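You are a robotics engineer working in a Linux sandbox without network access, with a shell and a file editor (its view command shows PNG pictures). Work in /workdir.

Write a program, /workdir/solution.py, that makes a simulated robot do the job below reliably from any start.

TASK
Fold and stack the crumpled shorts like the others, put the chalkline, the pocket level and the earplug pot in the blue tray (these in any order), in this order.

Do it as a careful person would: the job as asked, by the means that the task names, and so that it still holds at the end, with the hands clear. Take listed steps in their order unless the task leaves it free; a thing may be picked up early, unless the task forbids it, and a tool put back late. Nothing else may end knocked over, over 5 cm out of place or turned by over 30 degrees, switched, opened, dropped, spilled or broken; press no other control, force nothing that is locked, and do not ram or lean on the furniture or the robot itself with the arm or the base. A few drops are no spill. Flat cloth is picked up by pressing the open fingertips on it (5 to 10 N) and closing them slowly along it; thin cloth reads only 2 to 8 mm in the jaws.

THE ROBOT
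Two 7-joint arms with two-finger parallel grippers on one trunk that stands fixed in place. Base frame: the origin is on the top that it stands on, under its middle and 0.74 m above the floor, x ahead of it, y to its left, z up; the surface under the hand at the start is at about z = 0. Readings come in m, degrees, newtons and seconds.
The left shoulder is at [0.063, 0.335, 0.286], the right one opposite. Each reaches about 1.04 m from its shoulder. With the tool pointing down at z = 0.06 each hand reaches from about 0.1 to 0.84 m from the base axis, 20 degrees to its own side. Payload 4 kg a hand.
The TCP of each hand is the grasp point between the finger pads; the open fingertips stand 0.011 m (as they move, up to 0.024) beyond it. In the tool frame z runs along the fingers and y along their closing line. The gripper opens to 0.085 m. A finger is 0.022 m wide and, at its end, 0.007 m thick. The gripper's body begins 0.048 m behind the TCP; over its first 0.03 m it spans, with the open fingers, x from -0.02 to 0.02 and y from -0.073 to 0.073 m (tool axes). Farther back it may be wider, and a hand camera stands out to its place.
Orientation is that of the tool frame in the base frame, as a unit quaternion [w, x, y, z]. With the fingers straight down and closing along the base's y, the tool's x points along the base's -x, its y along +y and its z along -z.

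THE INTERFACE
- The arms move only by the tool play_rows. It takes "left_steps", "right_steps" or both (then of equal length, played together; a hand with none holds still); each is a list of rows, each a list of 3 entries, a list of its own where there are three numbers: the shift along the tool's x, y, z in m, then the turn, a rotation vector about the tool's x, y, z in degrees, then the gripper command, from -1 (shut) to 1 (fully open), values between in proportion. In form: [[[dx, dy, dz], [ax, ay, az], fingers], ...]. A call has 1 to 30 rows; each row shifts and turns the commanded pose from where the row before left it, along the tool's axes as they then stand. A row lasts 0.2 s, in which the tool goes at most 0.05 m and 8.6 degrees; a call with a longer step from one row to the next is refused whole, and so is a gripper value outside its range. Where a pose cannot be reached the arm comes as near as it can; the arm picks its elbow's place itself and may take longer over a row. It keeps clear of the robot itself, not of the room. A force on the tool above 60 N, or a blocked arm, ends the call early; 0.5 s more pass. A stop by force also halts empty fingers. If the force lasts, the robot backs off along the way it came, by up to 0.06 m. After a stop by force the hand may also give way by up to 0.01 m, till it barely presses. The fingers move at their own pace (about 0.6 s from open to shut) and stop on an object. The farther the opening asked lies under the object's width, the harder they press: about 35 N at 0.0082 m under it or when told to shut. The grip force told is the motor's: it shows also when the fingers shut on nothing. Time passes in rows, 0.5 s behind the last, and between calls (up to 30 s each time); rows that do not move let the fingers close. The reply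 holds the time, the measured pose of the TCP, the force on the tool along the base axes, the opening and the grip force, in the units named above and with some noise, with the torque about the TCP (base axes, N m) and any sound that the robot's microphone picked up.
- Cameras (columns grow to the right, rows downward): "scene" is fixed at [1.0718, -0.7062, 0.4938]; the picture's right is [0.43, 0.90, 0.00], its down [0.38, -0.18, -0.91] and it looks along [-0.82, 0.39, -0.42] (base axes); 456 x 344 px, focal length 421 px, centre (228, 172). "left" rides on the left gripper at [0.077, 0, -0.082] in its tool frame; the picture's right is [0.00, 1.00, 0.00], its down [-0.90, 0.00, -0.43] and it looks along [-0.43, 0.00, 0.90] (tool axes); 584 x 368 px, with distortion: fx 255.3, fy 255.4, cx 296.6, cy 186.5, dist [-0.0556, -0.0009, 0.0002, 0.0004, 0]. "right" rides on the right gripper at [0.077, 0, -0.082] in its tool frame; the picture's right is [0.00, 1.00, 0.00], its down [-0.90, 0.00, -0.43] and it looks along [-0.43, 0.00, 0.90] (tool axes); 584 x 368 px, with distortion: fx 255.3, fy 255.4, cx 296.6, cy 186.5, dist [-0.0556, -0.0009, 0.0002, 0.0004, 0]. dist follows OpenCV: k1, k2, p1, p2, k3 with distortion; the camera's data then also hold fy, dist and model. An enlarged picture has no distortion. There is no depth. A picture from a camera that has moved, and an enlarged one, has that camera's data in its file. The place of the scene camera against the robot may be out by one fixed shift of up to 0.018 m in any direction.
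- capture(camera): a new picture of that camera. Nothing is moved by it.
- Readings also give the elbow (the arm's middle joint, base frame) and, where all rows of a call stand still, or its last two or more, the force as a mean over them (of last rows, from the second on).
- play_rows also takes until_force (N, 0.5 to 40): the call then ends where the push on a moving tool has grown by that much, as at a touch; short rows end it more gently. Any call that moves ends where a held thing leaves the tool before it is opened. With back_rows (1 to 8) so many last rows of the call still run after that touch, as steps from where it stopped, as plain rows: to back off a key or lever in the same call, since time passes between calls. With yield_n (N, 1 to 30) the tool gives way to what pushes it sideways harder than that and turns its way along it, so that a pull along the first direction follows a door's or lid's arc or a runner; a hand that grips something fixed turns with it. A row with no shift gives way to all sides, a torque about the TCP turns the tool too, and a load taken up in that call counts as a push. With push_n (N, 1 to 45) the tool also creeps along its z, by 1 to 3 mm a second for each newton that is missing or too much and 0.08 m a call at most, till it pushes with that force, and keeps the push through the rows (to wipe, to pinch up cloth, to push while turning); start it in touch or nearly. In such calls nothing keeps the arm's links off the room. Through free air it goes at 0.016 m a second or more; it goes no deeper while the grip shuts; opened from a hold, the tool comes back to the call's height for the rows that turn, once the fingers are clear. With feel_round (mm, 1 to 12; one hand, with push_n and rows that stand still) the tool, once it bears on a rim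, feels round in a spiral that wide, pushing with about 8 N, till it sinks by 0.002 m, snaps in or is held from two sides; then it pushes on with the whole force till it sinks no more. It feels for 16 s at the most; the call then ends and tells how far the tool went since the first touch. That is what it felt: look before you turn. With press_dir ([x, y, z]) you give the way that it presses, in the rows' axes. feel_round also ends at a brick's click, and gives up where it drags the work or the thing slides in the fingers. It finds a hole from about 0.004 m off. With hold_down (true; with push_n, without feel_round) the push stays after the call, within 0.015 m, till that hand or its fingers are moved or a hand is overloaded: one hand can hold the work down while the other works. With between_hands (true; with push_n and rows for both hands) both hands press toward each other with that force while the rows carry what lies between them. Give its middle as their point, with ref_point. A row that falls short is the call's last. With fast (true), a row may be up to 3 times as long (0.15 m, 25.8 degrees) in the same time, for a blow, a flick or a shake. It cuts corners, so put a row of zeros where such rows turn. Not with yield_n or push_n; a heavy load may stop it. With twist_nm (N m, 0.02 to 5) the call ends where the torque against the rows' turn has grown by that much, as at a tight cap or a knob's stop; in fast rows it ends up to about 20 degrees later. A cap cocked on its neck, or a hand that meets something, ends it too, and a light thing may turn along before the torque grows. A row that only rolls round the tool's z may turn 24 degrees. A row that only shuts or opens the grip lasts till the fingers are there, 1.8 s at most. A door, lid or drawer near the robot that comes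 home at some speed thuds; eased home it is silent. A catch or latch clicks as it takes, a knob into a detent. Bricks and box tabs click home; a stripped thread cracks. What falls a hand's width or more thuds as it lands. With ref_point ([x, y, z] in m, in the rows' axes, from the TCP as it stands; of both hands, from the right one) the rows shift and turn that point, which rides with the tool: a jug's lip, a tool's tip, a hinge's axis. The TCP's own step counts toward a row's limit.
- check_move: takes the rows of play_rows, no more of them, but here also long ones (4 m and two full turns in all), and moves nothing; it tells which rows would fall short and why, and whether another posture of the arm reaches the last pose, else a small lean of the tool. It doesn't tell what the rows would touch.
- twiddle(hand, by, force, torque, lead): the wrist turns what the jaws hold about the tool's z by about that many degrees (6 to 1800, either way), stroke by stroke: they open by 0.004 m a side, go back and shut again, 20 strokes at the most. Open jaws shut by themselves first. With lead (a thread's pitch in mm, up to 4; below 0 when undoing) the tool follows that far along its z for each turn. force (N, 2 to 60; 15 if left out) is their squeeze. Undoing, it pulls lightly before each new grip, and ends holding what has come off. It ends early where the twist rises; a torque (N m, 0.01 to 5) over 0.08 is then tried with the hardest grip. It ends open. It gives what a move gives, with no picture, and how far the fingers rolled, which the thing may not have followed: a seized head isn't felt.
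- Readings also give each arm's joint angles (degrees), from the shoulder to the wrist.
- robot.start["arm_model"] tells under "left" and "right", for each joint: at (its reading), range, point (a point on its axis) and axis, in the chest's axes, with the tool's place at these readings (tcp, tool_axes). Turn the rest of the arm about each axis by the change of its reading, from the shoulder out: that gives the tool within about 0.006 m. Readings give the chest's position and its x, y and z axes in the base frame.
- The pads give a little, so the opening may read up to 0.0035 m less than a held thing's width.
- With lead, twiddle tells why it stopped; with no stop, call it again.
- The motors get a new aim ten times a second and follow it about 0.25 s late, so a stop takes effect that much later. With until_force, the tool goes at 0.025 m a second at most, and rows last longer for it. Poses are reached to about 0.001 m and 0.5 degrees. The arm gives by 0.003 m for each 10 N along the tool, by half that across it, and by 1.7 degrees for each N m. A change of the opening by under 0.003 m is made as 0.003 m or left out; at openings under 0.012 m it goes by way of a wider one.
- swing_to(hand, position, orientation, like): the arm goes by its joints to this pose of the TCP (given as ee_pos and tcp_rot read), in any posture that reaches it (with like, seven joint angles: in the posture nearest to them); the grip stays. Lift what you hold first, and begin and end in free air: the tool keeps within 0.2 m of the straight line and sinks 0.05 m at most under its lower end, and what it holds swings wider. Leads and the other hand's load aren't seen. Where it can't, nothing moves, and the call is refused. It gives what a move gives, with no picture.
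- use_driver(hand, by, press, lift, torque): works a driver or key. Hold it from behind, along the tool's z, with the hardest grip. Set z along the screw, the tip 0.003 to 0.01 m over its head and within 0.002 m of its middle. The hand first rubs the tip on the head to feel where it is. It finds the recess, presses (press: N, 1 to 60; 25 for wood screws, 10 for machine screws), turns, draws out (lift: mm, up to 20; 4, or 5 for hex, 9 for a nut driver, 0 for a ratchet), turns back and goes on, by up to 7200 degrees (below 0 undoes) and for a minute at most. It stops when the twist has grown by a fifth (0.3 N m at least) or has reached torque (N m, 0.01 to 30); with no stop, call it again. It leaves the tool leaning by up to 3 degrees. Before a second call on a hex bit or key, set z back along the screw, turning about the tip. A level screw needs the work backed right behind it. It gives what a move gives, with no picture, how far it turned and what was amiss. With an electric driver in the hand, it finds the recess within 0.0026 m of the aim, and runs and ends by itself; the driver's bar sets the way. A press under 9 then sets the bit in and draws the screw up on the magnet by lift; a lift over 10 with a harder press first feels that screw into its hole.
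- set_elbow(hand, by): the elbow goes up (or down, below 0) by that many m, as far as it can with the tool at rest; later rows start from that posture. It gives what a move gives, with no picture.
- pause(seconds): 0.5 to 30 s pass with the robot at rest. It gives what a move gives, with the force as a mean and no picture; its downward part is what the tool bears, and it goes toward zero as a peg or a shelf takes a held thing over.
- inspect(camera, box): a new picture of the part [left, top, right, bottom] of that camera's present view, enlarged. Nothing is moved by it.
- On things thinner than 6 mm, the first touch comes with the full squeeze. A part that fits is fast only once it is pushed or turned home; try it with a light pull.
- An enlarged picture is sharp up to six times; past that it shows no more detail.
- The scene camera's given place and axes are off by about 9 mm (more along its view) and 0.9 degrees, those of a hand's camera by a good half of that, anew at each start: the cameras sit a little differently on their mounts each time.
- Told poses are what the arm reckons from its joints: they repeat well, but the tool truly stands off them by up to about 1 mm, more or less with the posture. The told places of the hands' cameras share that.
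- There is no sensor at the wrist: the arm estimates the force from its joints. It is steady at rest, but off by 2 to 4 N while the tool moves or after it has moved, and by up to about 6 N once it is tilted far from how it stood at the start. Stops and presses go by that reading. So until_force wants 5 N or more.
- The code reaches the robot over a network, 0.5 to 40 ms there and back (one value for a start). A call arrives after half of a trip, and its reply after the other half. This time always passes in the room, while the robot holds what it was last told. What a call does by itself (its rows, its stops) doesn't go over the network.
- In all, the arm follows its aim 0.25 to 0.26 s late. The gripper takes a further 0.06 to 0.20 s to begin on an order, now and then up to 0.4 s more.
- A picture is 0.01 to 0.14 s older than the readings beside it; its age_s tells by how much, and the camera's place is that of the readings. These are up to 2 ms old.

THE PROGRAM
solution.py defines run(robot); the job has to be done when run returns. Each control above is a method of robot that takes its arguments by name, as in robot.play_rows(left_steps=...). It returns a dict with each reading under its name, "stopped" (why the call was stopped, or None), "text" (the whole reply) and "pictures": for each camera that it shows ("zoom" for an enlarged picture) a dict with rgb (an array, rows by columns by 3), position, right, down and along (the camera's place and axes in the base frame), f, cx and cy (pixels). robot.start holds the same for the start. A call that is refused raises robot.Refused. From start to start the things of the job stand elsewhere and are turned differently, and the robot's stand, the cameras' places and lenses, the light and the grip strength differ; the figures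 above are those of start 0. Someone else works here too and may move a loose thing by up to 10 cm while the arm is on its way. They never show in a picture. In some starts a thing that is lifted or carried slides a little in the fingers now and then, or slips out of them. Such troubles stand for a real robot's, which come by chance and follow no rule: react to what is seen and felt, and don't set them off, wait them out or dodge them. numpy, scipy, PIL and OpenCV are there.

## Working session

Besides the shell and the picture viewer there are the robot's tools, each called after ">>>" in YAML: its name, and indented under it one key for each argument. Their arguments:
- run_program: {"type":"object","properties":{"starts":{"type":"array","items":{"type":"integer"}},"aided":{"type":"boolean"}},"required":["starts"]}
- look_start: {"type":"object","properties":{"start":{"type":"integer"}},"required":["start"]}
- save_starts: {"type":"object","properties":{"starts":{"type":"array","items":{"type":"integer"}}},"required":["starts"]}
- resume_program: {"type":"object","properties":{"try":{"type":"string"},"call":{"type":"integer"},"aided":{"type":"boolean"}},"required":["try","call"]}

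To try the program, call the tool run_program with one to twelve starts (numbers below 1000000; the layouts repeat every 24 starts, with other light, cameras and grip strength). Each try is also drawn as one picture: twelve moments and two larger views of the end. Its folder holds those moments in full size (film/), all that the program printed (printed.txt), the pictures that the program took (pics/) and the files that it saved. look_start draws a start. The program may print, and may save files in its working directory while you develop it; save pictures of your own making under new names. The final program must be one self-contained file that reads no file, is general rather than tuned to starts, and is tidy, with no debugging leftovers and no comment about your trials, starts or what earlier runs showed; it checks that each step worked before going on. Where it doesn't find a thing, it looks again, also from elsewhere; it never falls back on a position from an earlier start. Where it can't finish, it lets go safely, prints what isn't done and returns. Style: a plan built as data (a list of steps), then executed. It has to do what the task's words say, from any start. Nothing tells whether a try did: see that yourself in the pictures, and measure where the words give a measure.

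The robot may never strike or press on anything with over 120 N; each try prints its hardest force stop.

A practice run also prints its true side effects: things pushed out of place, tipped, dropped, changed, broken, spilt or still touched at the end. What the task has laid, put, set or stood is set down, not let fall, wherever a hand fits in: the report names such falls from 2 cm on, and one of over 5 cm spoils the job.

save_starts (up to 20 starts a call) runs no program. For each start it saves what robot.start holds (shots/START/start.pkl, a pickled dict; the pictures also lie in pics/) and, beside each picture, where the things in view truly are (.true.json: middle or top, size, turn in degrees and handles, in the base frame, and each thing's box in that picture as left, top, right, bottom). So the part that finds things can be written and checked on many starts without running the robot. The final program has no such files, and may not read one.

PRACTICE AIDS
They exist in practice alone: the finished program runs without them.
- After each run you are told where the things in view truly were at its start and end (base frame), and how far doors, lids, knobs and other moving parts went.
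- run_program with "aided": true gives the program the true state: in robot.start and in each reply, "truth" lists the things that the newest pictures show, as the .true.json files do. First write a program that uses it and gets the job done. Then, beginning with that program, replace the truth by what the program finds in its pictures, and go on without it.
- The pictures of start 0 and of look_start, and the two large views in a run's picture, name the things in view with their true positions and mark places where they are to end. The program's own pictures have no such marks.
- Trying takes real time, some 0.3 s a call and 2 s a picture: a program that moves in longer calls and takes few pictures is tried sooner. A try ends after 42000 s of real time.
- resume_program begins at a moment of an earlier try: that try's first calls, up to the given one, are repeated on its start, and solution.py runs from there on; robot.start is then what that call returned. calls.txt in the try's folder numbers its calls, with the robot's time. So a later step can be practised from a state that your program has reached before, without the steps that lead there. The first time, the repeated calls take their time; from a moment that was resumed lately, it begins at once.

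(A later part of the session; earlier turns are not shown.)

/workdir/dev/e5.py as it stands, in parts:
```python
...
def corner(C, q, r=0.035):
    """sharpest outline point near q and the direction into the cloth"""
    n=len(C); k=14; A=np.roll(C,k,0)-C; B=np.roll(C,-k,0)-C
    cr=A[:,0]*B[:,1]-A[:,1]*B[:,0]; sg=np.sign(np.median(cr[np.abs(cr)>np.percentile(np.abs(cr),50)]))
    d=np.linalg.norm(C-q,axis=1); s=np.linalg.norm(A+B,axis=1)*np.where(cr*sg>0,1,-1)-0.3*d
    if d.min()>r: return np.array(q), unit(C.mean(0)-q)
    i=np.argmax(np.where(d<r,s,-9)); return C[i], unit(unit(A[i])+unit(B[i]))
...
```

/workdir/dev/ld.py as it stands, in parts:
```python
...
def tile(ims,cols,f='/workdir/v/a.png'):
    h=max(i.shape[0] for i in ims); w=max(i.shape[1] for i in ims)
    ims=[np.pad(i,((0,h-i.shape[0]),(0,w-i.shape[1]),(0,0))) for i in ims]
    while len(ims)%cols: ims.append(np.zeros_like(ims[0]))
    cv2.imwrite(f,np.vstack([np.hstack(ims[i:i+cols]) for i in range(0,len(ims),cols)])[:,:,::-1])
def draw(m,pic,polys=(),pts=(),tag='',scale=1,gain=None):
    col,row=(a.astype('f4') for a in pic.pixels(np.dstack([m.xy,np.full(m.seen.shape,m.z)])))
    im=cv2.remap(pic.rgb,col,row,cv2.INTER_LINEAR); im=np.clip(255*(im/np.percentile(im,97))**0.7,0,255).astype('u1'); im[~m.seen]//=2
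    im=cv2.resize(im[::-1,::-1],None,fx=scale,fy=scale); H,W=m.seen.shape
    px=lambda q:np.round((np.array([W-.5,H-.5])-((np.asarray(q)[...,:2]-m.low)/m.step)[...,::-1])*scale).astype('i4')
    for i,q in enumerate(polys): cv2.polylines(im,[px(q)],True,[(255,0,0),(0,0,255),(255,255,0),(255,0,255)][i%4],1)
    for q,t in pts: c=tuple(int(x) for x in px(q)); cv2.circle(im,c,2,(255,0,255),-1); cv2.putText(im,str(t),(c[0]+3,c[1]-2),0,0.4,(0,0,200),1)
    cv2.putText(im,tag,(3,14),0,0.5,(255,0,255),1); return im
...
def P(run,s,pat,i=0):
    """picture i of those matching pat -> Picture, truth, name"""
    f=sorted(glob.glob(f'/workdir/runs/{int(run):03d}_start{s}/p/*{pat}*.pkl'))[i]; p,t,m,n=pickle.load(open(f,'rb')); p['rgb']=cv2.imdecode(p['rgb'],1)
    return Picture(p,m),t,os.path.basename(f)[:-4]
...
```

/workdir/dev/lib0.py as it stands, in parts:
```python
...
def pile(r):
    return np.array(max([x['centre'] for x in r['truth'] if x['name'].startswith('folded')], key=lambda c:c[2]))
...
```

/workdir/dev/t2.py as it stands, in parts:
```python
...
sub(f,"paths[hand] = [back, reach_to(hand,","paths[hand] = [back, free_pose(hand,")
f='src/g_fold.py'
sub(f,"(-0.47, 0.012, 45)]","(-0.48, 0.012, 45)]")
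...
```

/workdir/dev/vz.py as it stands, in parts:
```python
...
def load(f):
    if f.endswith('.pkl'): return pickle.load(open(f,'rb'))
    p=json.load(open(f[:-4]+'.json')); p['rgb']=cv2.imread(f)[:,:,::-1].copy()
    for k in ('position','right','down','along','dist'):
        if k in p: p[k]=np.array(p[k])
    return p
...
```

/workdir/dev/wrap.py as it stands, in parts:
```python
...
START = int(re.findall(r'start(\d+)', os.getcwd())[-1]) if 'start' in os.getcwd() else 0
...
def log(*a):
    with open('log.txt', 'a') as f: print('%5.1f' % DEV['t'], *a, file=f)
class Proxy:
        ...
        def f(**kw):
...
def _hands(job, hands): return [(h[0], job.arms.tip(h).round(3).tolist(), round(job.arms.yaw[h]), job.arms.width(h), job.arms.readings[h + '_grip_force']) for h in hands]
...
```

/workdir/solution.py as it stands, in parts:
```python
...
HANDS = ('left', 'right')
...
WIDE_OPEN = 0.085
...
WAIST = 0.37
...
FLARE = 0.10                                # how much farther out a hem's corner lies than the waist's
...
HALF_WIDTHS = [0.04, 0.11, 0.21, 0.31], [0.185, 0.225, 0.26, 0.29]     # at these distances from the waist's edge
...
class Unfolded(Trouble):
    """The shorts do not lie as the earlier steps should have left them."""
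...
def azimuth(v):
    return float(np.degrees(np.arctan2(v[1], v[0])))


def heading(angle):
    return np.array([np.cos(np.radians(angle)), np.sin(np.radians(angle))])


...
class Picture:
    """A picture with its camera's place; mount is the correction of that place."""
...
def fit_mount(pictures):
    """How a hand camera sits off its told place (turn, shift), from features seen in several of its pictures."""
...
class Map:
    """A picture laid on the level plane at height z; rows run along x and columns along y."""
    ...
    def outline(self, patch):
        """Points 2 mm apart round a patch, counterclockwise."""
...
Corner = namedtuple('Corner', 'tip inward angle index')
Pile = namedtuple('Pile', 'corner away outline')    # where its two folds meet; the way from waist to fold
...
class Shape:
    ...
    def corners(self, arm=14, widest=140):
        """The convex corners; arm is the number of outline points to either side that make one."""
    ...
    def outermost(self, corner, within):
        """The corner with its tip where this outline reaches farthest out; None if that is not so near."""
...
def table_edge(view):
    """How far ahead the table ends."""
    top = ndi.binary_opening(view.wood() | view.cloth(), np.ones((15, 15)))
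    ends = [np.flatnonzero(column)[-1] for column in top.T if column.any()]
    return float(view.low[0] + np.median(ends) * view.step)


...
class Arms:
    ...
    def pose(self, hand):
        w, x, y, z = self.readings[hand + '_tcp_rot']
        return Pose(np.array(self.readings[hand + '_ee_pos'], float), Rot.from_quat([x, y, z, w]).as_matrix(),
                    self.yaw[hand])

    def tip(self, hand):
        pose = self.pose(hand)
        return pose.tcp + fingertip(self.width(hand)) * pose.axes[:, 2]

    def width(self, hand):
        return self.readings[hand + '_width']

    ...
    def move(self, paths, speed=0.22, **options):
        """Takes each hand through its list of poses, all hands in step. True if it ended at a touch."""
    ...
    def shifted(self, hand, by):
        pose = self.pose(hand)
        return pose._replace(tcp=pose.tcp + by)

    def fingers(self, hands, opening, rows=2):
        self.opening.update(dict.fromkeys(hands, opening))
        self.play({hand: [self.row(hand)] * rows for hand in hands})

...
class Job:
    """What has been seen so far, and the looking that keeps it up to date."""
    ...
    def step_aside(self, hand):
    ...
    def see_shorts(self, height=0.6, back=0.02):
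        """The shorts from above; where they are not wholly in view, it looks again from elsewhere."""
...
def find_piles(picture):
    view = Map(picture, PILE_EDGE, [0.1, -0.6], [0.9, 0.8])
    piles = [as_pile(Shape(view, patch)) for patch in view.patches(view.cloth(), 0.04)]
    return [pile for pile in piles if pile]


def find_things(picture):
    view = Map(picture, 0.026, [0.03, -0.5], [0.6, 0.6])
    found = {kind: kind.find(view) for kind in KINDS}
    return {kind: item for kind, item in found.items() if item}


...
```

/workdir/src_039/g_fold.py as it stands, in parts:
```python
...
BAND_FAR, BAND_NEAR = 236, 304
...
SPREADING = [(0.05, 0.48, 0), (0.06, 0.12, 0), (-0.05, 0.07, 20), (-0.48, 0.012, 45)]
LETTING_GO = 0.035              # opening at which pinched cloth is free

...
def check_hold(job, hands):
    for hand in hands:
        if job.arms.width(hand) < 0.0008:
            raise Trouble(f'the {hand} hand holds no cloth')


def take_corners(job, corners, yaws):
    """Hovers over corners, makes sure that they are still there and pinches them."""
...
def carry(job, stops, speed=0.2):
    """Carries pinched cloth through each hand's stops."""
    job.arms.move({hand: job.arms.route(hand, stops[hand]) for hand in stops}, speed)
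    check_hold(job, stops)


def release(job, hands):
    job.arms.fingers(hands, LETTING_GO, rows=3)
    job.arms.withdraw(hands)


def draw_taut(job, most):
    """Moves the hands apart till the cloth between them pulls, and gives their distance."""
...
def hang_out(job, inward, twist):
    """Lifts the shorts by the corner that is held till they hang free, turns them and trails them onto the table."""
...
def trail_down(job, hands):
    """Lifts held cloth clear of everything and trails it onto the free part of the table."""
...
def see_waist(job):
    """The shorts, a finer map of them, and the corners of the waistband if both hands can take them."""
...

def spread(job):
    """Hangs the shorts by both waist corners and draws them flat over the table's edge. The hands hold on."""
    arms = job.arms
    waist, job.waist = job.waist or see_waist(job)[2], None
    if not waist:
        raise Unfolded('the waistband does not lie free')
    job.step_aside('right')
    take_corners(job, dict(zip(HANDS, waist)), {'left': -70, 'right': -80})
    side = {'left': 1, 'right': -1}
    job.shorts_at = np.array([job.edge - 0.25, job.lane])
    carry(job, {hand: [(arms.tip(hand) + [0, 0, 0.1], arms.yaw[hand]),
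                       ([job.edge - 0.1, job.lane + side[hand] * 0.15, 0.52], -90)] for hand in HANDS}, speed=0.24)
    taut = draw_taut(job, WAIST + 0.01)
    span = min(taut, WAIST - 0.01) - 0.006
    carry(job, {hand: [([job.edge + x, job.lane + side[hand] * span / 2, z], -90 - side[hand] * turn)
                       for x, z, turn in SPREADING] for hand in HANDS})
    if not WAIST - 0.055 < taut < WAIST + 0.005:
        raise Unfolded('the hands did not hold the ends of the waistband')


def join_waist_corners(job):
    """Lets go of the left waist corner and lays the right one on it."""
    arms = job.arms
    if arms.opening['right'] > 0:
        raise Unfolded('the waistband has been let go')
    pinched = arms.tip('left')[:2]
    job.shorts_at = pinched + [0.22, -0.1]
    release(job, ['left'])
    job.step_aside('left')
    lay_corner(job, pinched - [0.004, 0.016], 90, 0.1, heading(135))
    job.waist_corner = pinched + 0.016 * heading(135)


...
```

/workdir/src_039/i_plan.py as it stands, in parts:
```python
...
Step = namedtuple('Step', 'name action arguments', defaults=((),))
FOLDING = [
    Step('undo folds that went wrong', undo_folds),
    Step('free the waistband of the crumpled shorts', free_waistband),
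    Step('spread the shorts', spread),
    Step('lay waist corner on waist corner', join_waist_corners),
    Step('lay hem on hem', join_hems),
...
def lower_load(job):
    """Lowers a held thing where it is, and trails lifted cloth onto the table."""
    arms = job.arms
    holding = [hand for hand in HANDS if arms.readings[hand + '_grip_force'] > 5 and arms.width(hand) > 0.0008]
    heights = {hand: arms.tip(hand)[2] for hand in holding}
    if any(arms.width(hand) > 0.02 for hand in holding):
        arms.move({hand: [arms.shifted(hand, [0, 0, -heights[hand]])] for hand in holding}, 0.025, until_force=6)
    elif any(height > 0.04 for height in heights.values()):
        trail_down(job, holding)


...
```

View /workdir/v/a.png

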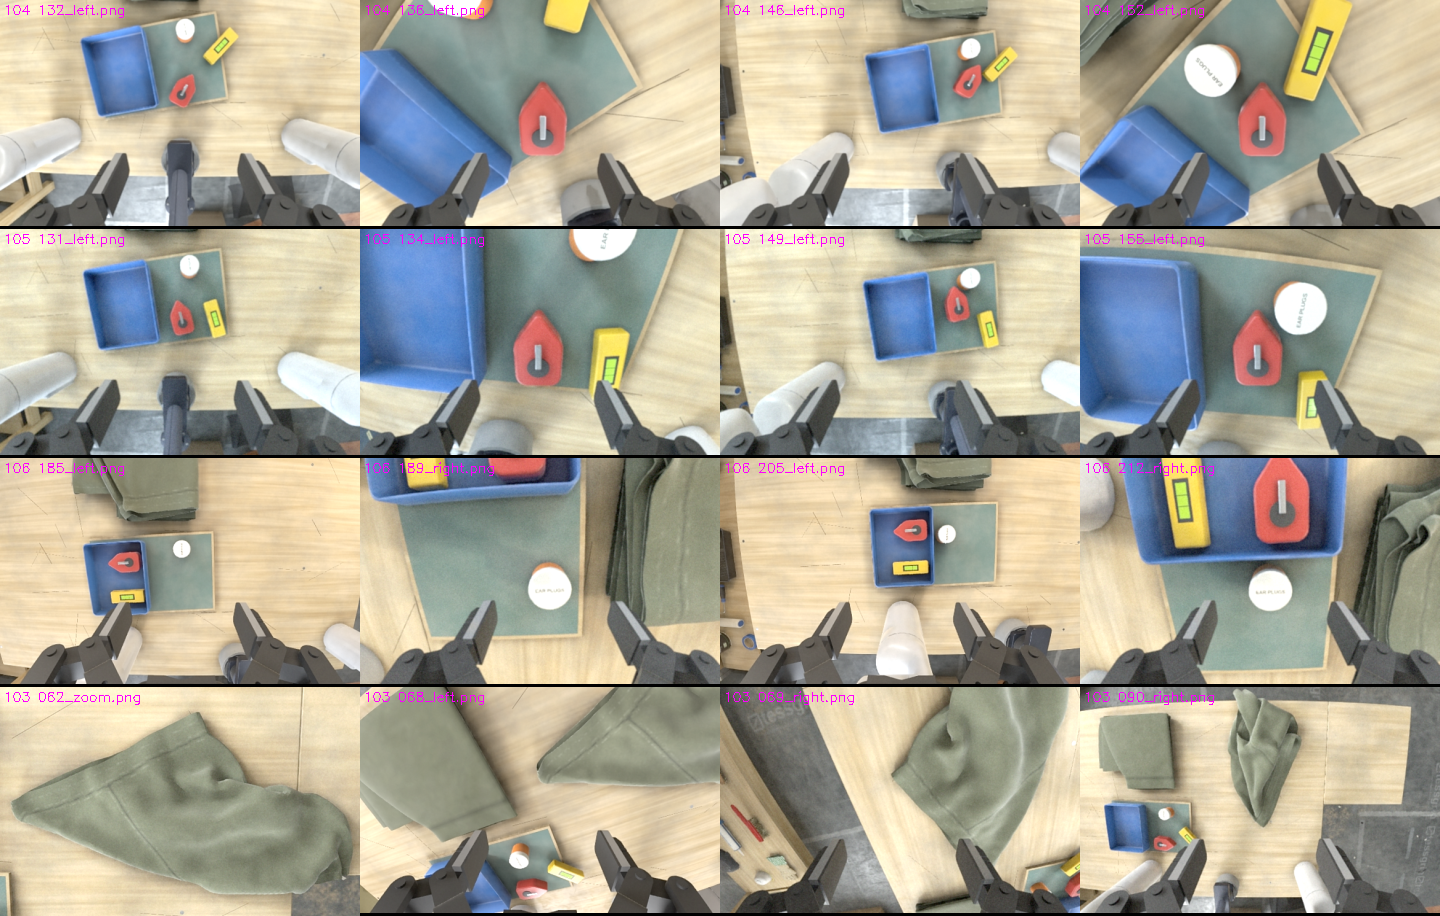

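```bash
cd /workdir
python3 - <<'E'
p='src/g_fold.py'; s=open(p).read()
a=s.index('def spread(job):'); b=s.index('def join_waist_corners')
s=s[:a]+'''def draw_flat(job):
    """Lifts the shorts by the waist corners that are held and draws them flat over the table's edge."""
    arms, side = job.arms, {'left': 1, 'right': -1}
    job.shorts_at = np.array([job.edge - 0.25, job.lane])
    carry(job, {hand: [(arms.tip(hand) + [0, 0, 0.1], arms.yaw[hand]),
                       ([job.edge - 0.1, job.lane + side[hand] * 0.15, 0.52], -90)] for hand in HANDS}, speed=0.24)
    taut = draw_taut(job, WAIST + 0.01)
    span = min(taut, WAIST - 0.01) - 0.006
    carry(job, {hand: [([job.edge + x, job.lane + side[hand] * span / 2, z], -90 - side[hand] * turn)
                       for x, z, turn in SPREADING] for hand in HANDS})
    if not WAIST - 0.055 < taut < WAIST + 0.005:
        raise Unfolded('the hands did not hold the ends of the waistband')


def hang_anew(job, hand):
    """Trails the shorts down by the one waist corner that a hand still holds, and hangs them out by that corner."""
    arms, empty = job.arms, HANDS[hand == 'left']
    arms.fingers([empty], WIDE_OPEN)
    job.step_aside(empty)
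    trail_down(job, [hand])
    laid = Corner(arms.tip(hand)[:2], heading(0), 90, 0)
    release(job, [hand])
    if corner := job.see_shorts().outermost(laid, 0.07):
        take_corners(job, {'right': corner}, {'right': -90})
        job.hangs = 0
        hang_out(job, corner.inward, BAND_NEAR if hand == 'right' else BAND_FAR)


def spread(job):
    """Spreads the shorts by both waist corners. The hands hold on."""
    waist, job.waist = job.waist or see_waist(job)[2], None
    if not waist:
        raise Unfolded('the waistband does not lie free')
    job.step_aside('right')
    take_corners(job, dict(zip(HANDS, waist)), {'left': -70, 'right': -80})
    try:
        draw_flat(job)
    except Trouble:
        holding = [hand for hand in HANDS if job.arms.width(hand) >= LEAST_CLOTH]
        if len(holding) == 1:
            hang_anew(job, *holding)
        raise


'''+s[b:]
s=s.replace("job.arms.width(hand) < 0.0008","job.arms.width(hand) < LEAST_CLOTH")
s=s.replace("LETTING_GO = 0.035 ","LEAST_CLOTH = 0.0008            # shut fingers that stand nearer than this are empty\nLETTING_GO = 0.035 ")
open(p,'w').write(s)
p='src/i_plan.py'; s=open(p).read()
s=s.replace("holding = [hand for hand in HANDS if arms.readings[hand + '_grip_force'] > 5 and arms.width(hand) > 0.0008]","holding = [hand for hand in HANDS if arms.readings[hand + '_grip_force'] > 5 and arms.width(hand) >= LEAST_CLOTH]")
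open(p,'w').write(s)
E
python3 - <<'E'
exec(open('dev/ld.py').read())
def L(f,m=np.zeros(6)):
    d=json.load(open(f[:-3]+'json')); d['rgb']=np.ascontiguousarray(cv2.imread(f)[:,:,::-1]); return Picture(d,m)
fs=sorted(glob.glob('runs/039_start103/pics/*.png'))[3:]
mount={h:fit_mount([L(f) for f in fs if h in f][:5]) for h in HANDS}
left=[f for f in fs if 'left' in f]; p=L(left[5],mount['left']); pile=find_piles(p)[0]
edge=table_edge(Map(p,0.0,pile.corner-0.2,pile.corner+0.25)); lane=pile.corner[1]-WAIST/2-FLARE-0.052
for x,y in (i.outline.T for i in find_things(L(left[6],mount['left'])).values()): lane=min(lane,float(np.min(y-np.interp(x-edge+0.49,*HALF_WIDTHS)-0.015)))
print(pile.corner,edge,lane); pickle.dump(dict(mount=mount,pile=tuple(pile),edge=edge,lane=lane),open('dev/s103.pkl','wb'))
E
cat > dev/c6.py <<'E'
def configure():
    import json
    g = globals(); S = pickle.load(open(f'/workdir/dev/s{START}.pkl', 'rb')); V = json.load(open('/workdir/dev/var.json'))
    def setup(job):
        arms = job.arms
        arms.mount = S['mount']; job.pile = Pile(*S['pile']); job.edge = S['edge']; job.lane = S['lane']
        for h in HANDS: arms.yaw[h] = azimuth(arms.pose(h).axes[:, 0]); arms.opening[h] = 0.0
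        job.hangs = 1; job.held_last = np.array([job.edge - 0.24, job.pile.corner[1] - 0.09]); job.waist = [0, 0]
        log('at start', _hands(job, HANDS), [arms.readings[h + '_ft_force'] for h in HANDS])
    real_take, real_aside, real_taut, first = g['take_corners'], Job.step_aside, g['draw_taut'], [True]
    def take(job, *a):
        if first[0]: first[0] = False
        else: real_take(job, *a)
    def taut(job, most):
        if V.get('drop'):
            h = V.pop('drop'); job.arms.fingers([h], 0.04, rows=3); job.arms.move({h: [job.arms.shifted(h, [0, 0, 0.06])]}); job.arms.fingers([h], 0.0, rows=3); check_hold(job, HANDS)
        try: return real_taut(job, most)
        finally: log('after taut', _hands(job, HANDS))
    g['take_corners'], g['draw_taut'] = take, taut
    Job.step_aside = lambda job, h: None if first[0] else real_aside(job, h)
    g['PLAN'] = [Step('setup', setup)] + FOLDING[2:V.get('last', 7)]; g['FRESH_STARTS'] = 0
E
echo '{"last":7}' > dev/var.json; dev/build.sh && awk 'length>120' solution.py; dev/build.sh dev/c6.py
```

```text
[0.68  0.188] 0.7260000313572639 -0.14917217712789577
1381 solution.py
1481 solution.py
```

>>> resume_program:
  try: "039_start103"
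  call: 55
  aided: false

```text
start 103: the program ran to its end; ended at 212 s after 25 calls; force stops 0; side effects: none; picture: runs/040_start103/film.png
truly, at the start (base frame, m): green work shorts middle [0.499, -0.502, 0.033], its own corners (two of the hem, then the upper outer ends) [[0.549, -0.519, 0.001], [0.563, -0.402, 0.001], [0.459, -0.371, 0.003], [0.407, -0.514, 0.003]], the middle of its top edge [0.495, -0.422, 0.001], 18% lying open; chalkline middle [0.193, 0.239, 0.023], turned -97.0 degrees; blue tray top [0.26, 0.388, 0.013], turned -3.0 degrees; pocket level middle [0.218, 0.136, 0.019], turned -141.0 degrees; earplug pot middle [0.32, 0.215, 0.029], turned -3.0 degrees; folded green shorts middle [0.548, 0.335, 0.024], turned 91.0 degrees; folded green shorts middle [0.567, 0.35, 0.008], turned 88.0 degrees; pocket job board middle [0.256, 0.303, 0.005], turned -3.0 degrees; blue tray middle [0.26, 0.388, 0.029], turned -3.0 degrees
truly, at the end (base frame, m): green work shorts middle [0.492, -0.207, 0.015], its own corners (two of the hem, then the upper outer ends) [[0.629, -0.326, 0.002], [0.491, -0.427, 0.001], [0.512, -0.189, 0.002], [0.476, 0.1, 0.014]], the middle of its top edge [0.392, -0.069, 0.007], 48% lying open; chalkline middle [0.193, 0.239, 0.023], turned -97.0 degrees; blue tray top [0.26, 0.388, 0.013], turned -3.0 degrees; pocket level middle [0.218, 0.136, 0.019], turned -141.0 degrees; earplug pot middle [0.32, 0.215, 0.029], turned -3.0 degrees; blue tray middle [0.26, 0.388, 0.029], turned -3.0 degrees; folded green shorts middle [0.548, 0.335, 0.024], turned 91.0 degrees; folded green shorts middle [0.567, 0.35, 0.008], turned 88.0 degrees; pocket job board middle [0.256, 0.303, 0.005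], turned -3.0 degrees
Stopped: the waistband does not lie free. Not done: spread the shorts; lay waist corner on waist corner; lay hem on hem; fold the shorts across, onto the pile; see that they lie like the others.
```

```bash
cd /workdir && cp final_039.py solution.py && cut -c1-220 runs/040_start103/log.txt; ls runs/040_start103/p
```

```text
  0.0 == setup #0
  0.0 at start [('l', [0.477, 0.093, 0.005], -22, 0.0036, 24.1), ('r', [0.614, -0.202, 0.003], -105, 0.0068, 8.6)] [[0.0, -2.7, 7.0], [-1.4, 1.7, 7.0]]
  0.0 == spread the shorts #0
147.6 carried [('l', [0.629, -0.001, 0.515], -90, 0.0032, 24.1), ('r', [0.628, -0.3, 0.516], -90, 0.0043, 2.7)] [[24.9, 32.4, -18.2], [5.4, 26.8, 7.3]]
149.7 draw_taut raised stopped in row 8 (right hand): the held thing left the tool; the commanded pose is now the measured one
149.7 after taut [('l', [0.629, 0.035, 0.513], -90, 0.0032, 24.0), ('r', [0.628, -0.336, 0.517], -90, 0.0, 19.2)]
163.1 carried [('l', [0.287, -0.148, 0.015], -90, 0.0032, 24.1)] [[56.5, 48.2, -14.0]]
189.1 took [('r', [0.275, -0.151, 0.003], -90, 0.0029, 23.6)] [(0.04, -90)]
200.5 carried [('r', [0.485, 0.097, 0.009], 146, 0.0029, 23.7)] [[41.8, 55.8, -7.0]]
204.9 !! Trouble stopped in row 8 (right hand): the held thing left the tool; the commanded pose is now the measured one
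204.9 == spread the shorts #22
211.8 waist None 
211.8 !! Unfolded the waistband does not lie free
211.8 end, real 659 s
000_scene_spread-carry.pkl
001_right_spread-see_shorts.pkl
002_right_spread-see_corner.pkl
003_right_spread-see_shorts.pkl
004_right_spread-see_seams.pkl
```

```bash
cd /workdir && cmp solution.py final_039.py && echo "solution = final_039"; python3 - <<'E'
import glob,re,ast,numpy as np
rows=[]
for f in sorted(glob.glob('runs/0*_start*/log.txt')):
    if int(f[5:8])<13: continue
    step=''
    Ls=open(f).read().splitlines()
    for i,l in enumerate(Ls):
        if ' == ' in l: step=l.split('== ')[1][:12]
        m=re.search(r'took (\[.*?\)\])',l)
        if m:
            try: hs=ast.literal_eval(m.group(1))
            except Exception: continue
            for h in hs: rows.append((h[4],h[3],h[0],step,f[5:-8],' / '.join(x[6:60] for x in Ls[i+1:i+5] if '!!' in x or 'raised' in x)[:70]))
a=np.array([r[:2] for r in rows]); print(len(a),np.percentile(a[:,0],[1,2,5,10,50,90]))
for r in sorted(rows)[:16]: print(r)
E
python3 - <<'E'
exec(open('/workdir/dev/ld.py').read())
tile([draw(Map(p,0.006,[0.15,-0.6],[0.8,0.25],0.002),p,[],[],n[:20],1) for p,_,n in (P(40,103,'see_shorts',0),P(40,103,'see_shorts',1))],2)
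E
```

```text
solution = final_039
388 [ 6.187  6.774  8.87  15.47  26.8   39.6  ]
(2.8, 0.0064, 'r', 'spread the s', '016_start45', '')
(4.3, 0.0043, 'r', 'fold the sho', '013_start16', '')
(5.8, 0.0029, 'r', 'fold the sho', '013_start2', '')
(6.1, 0.005, 'l', 'fold the sho', '013_start5', '')
(6.2, 0.006, 'l', 'spread the s', '013_start13', '')
(6.2, 0.0075, 'l', 'fold the sho', '016_start41', '')
(6.3, 0.0048, 'r', 'spread the s', '013_start19', '')
(6.7, 0.0043, 'r', 'spread the s', '014_start1', '')
(6.8, 0.0061, 'r', 'free the wai', '017_start5', '!! Trouble the waistband does not come free')
(7.2, 0.0039, 'r', 'free the wai', '017_start13', '')
(7.3, 0.0046, 'r', 'spread the s', '015_start4', '')
(7.5, 0.0043, 'r', 'spread the s', '013_start1', '')
(7.8, 0.0032, 'r', 'spread the s', '013_start12', '')
(7.8, 0.004, 'r', 'spread the s', '017_start5', '')
(7.8, 0.0043, 'r', 'spread the s', '017_start1', '')
(8.3, 0.0061, 'r', 'free the wai', '017_start5', '')
```

View /workdir/v/a.png

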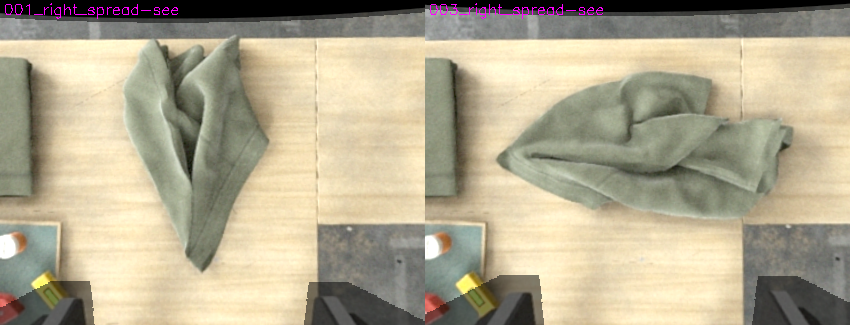

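```bash
cd /workdir && cmp solution.py final_039.py && echo same && wc -l solution.py && ls && diff -r src src_039 | head -120
```

```text
same
1356 solution.py
dev
final_034.py
final_038.py
final_039.py
mk.py
mont.py
mont2.py
pics
runs
shots
solution.py
src
src_016
src_017
src_018
src_019
src_034
src_038
src_039
start0
t.py
v
diff -r src/g_fold.py src_039/g_fold.py
17d16
< LEAST_CLOTH = 0.0008            # shut fingers that stand nearer than this are empty
57c56
<         if job.arms.width(hand) < LEAST_CLOTH:
---
>         if job.arms.width(hand) < 0.0008:
187,189c186,194
< def draw_flat(job):
<     """Lifts the shorts by the waist corners that are held and draws them flat over the table's edge."""
<     arms, side = job.arms, {'left': 1, 'right': -1}
---
> def spread(job):
>     """Hangs the shorts by both waist corners and draws them flat over the table's edge. The hands hold on."""
>     arms = job.arms
>     waist, job.waist = job.waist or see_waist(job)[2], None
>     if not waist:
>         raise Unfolded('the waistband does not lie free')
>     job.step_aside('right')
>     take_corners(job, dict(zip(HANDS, waist)), {'left': -70, 'right': -80})
>     side = {'left': 1, 'right': -1}
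199,228d203
< 
< 
< def hang_anew(job, hand):
<     """Trails the shorts down by the one waist corner that a hand still holds, and hangs them out by that corner."""
<     arms, empty = job.arms, HANDS[hand == 'left']
<     arms.fingers([empty], WIDE_OPEN)
<     job.step_aside(empty)
<     trail_down(job, [hand])
<     laid = Corner(arms.tip(hand)[:2], heading(0), 90, 0)
<     release(job, [hand])
<     if corner := job.see_shorts().outermost(laid, 0.07):
<         take_corners(job, {'right': corner}, {'right': -90})
<         job.hangs = 0
<         hang_out(job, corner.inward, BAND_NEAR if hand == 'right' else BAND_FAR)
< 
< 
< def spread(job):
<     """Spreads the shorts by both waist corners. The hands hold on."""
<     waist, job.waist = job.waist or see_waist(job)[2], None
<     if not waist:
<         raise Unfolded('the waistband does not lie free')
<     job.step_aside('right')
<     take_corners(job, dict(zip(HANDS, waist)), {'left': -70, 'right': -80})
<     try:
<         draw_flat(job)
<     except Trouble:
<         holding = [hand for hand in HANDS if job.arms.width(hand) >= LEAST_CLOTH]
<         if len(holding) == 1:
<             hang_anew(job, *holding)
<         raise
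diff -r src/i_plan.py src_039/i_plan.py
29c29
<     holding = [hand for hand in HANDS if arms.readings[hand + '_grip_force'] > 5 and arms.width(hand) >= LEAST_CLOTH]
---
>     holding = [hand for hand in HANDS if arms.readings[hand + '_grip_force'] > 5 and arms.width(hand) > 0.0008]
```

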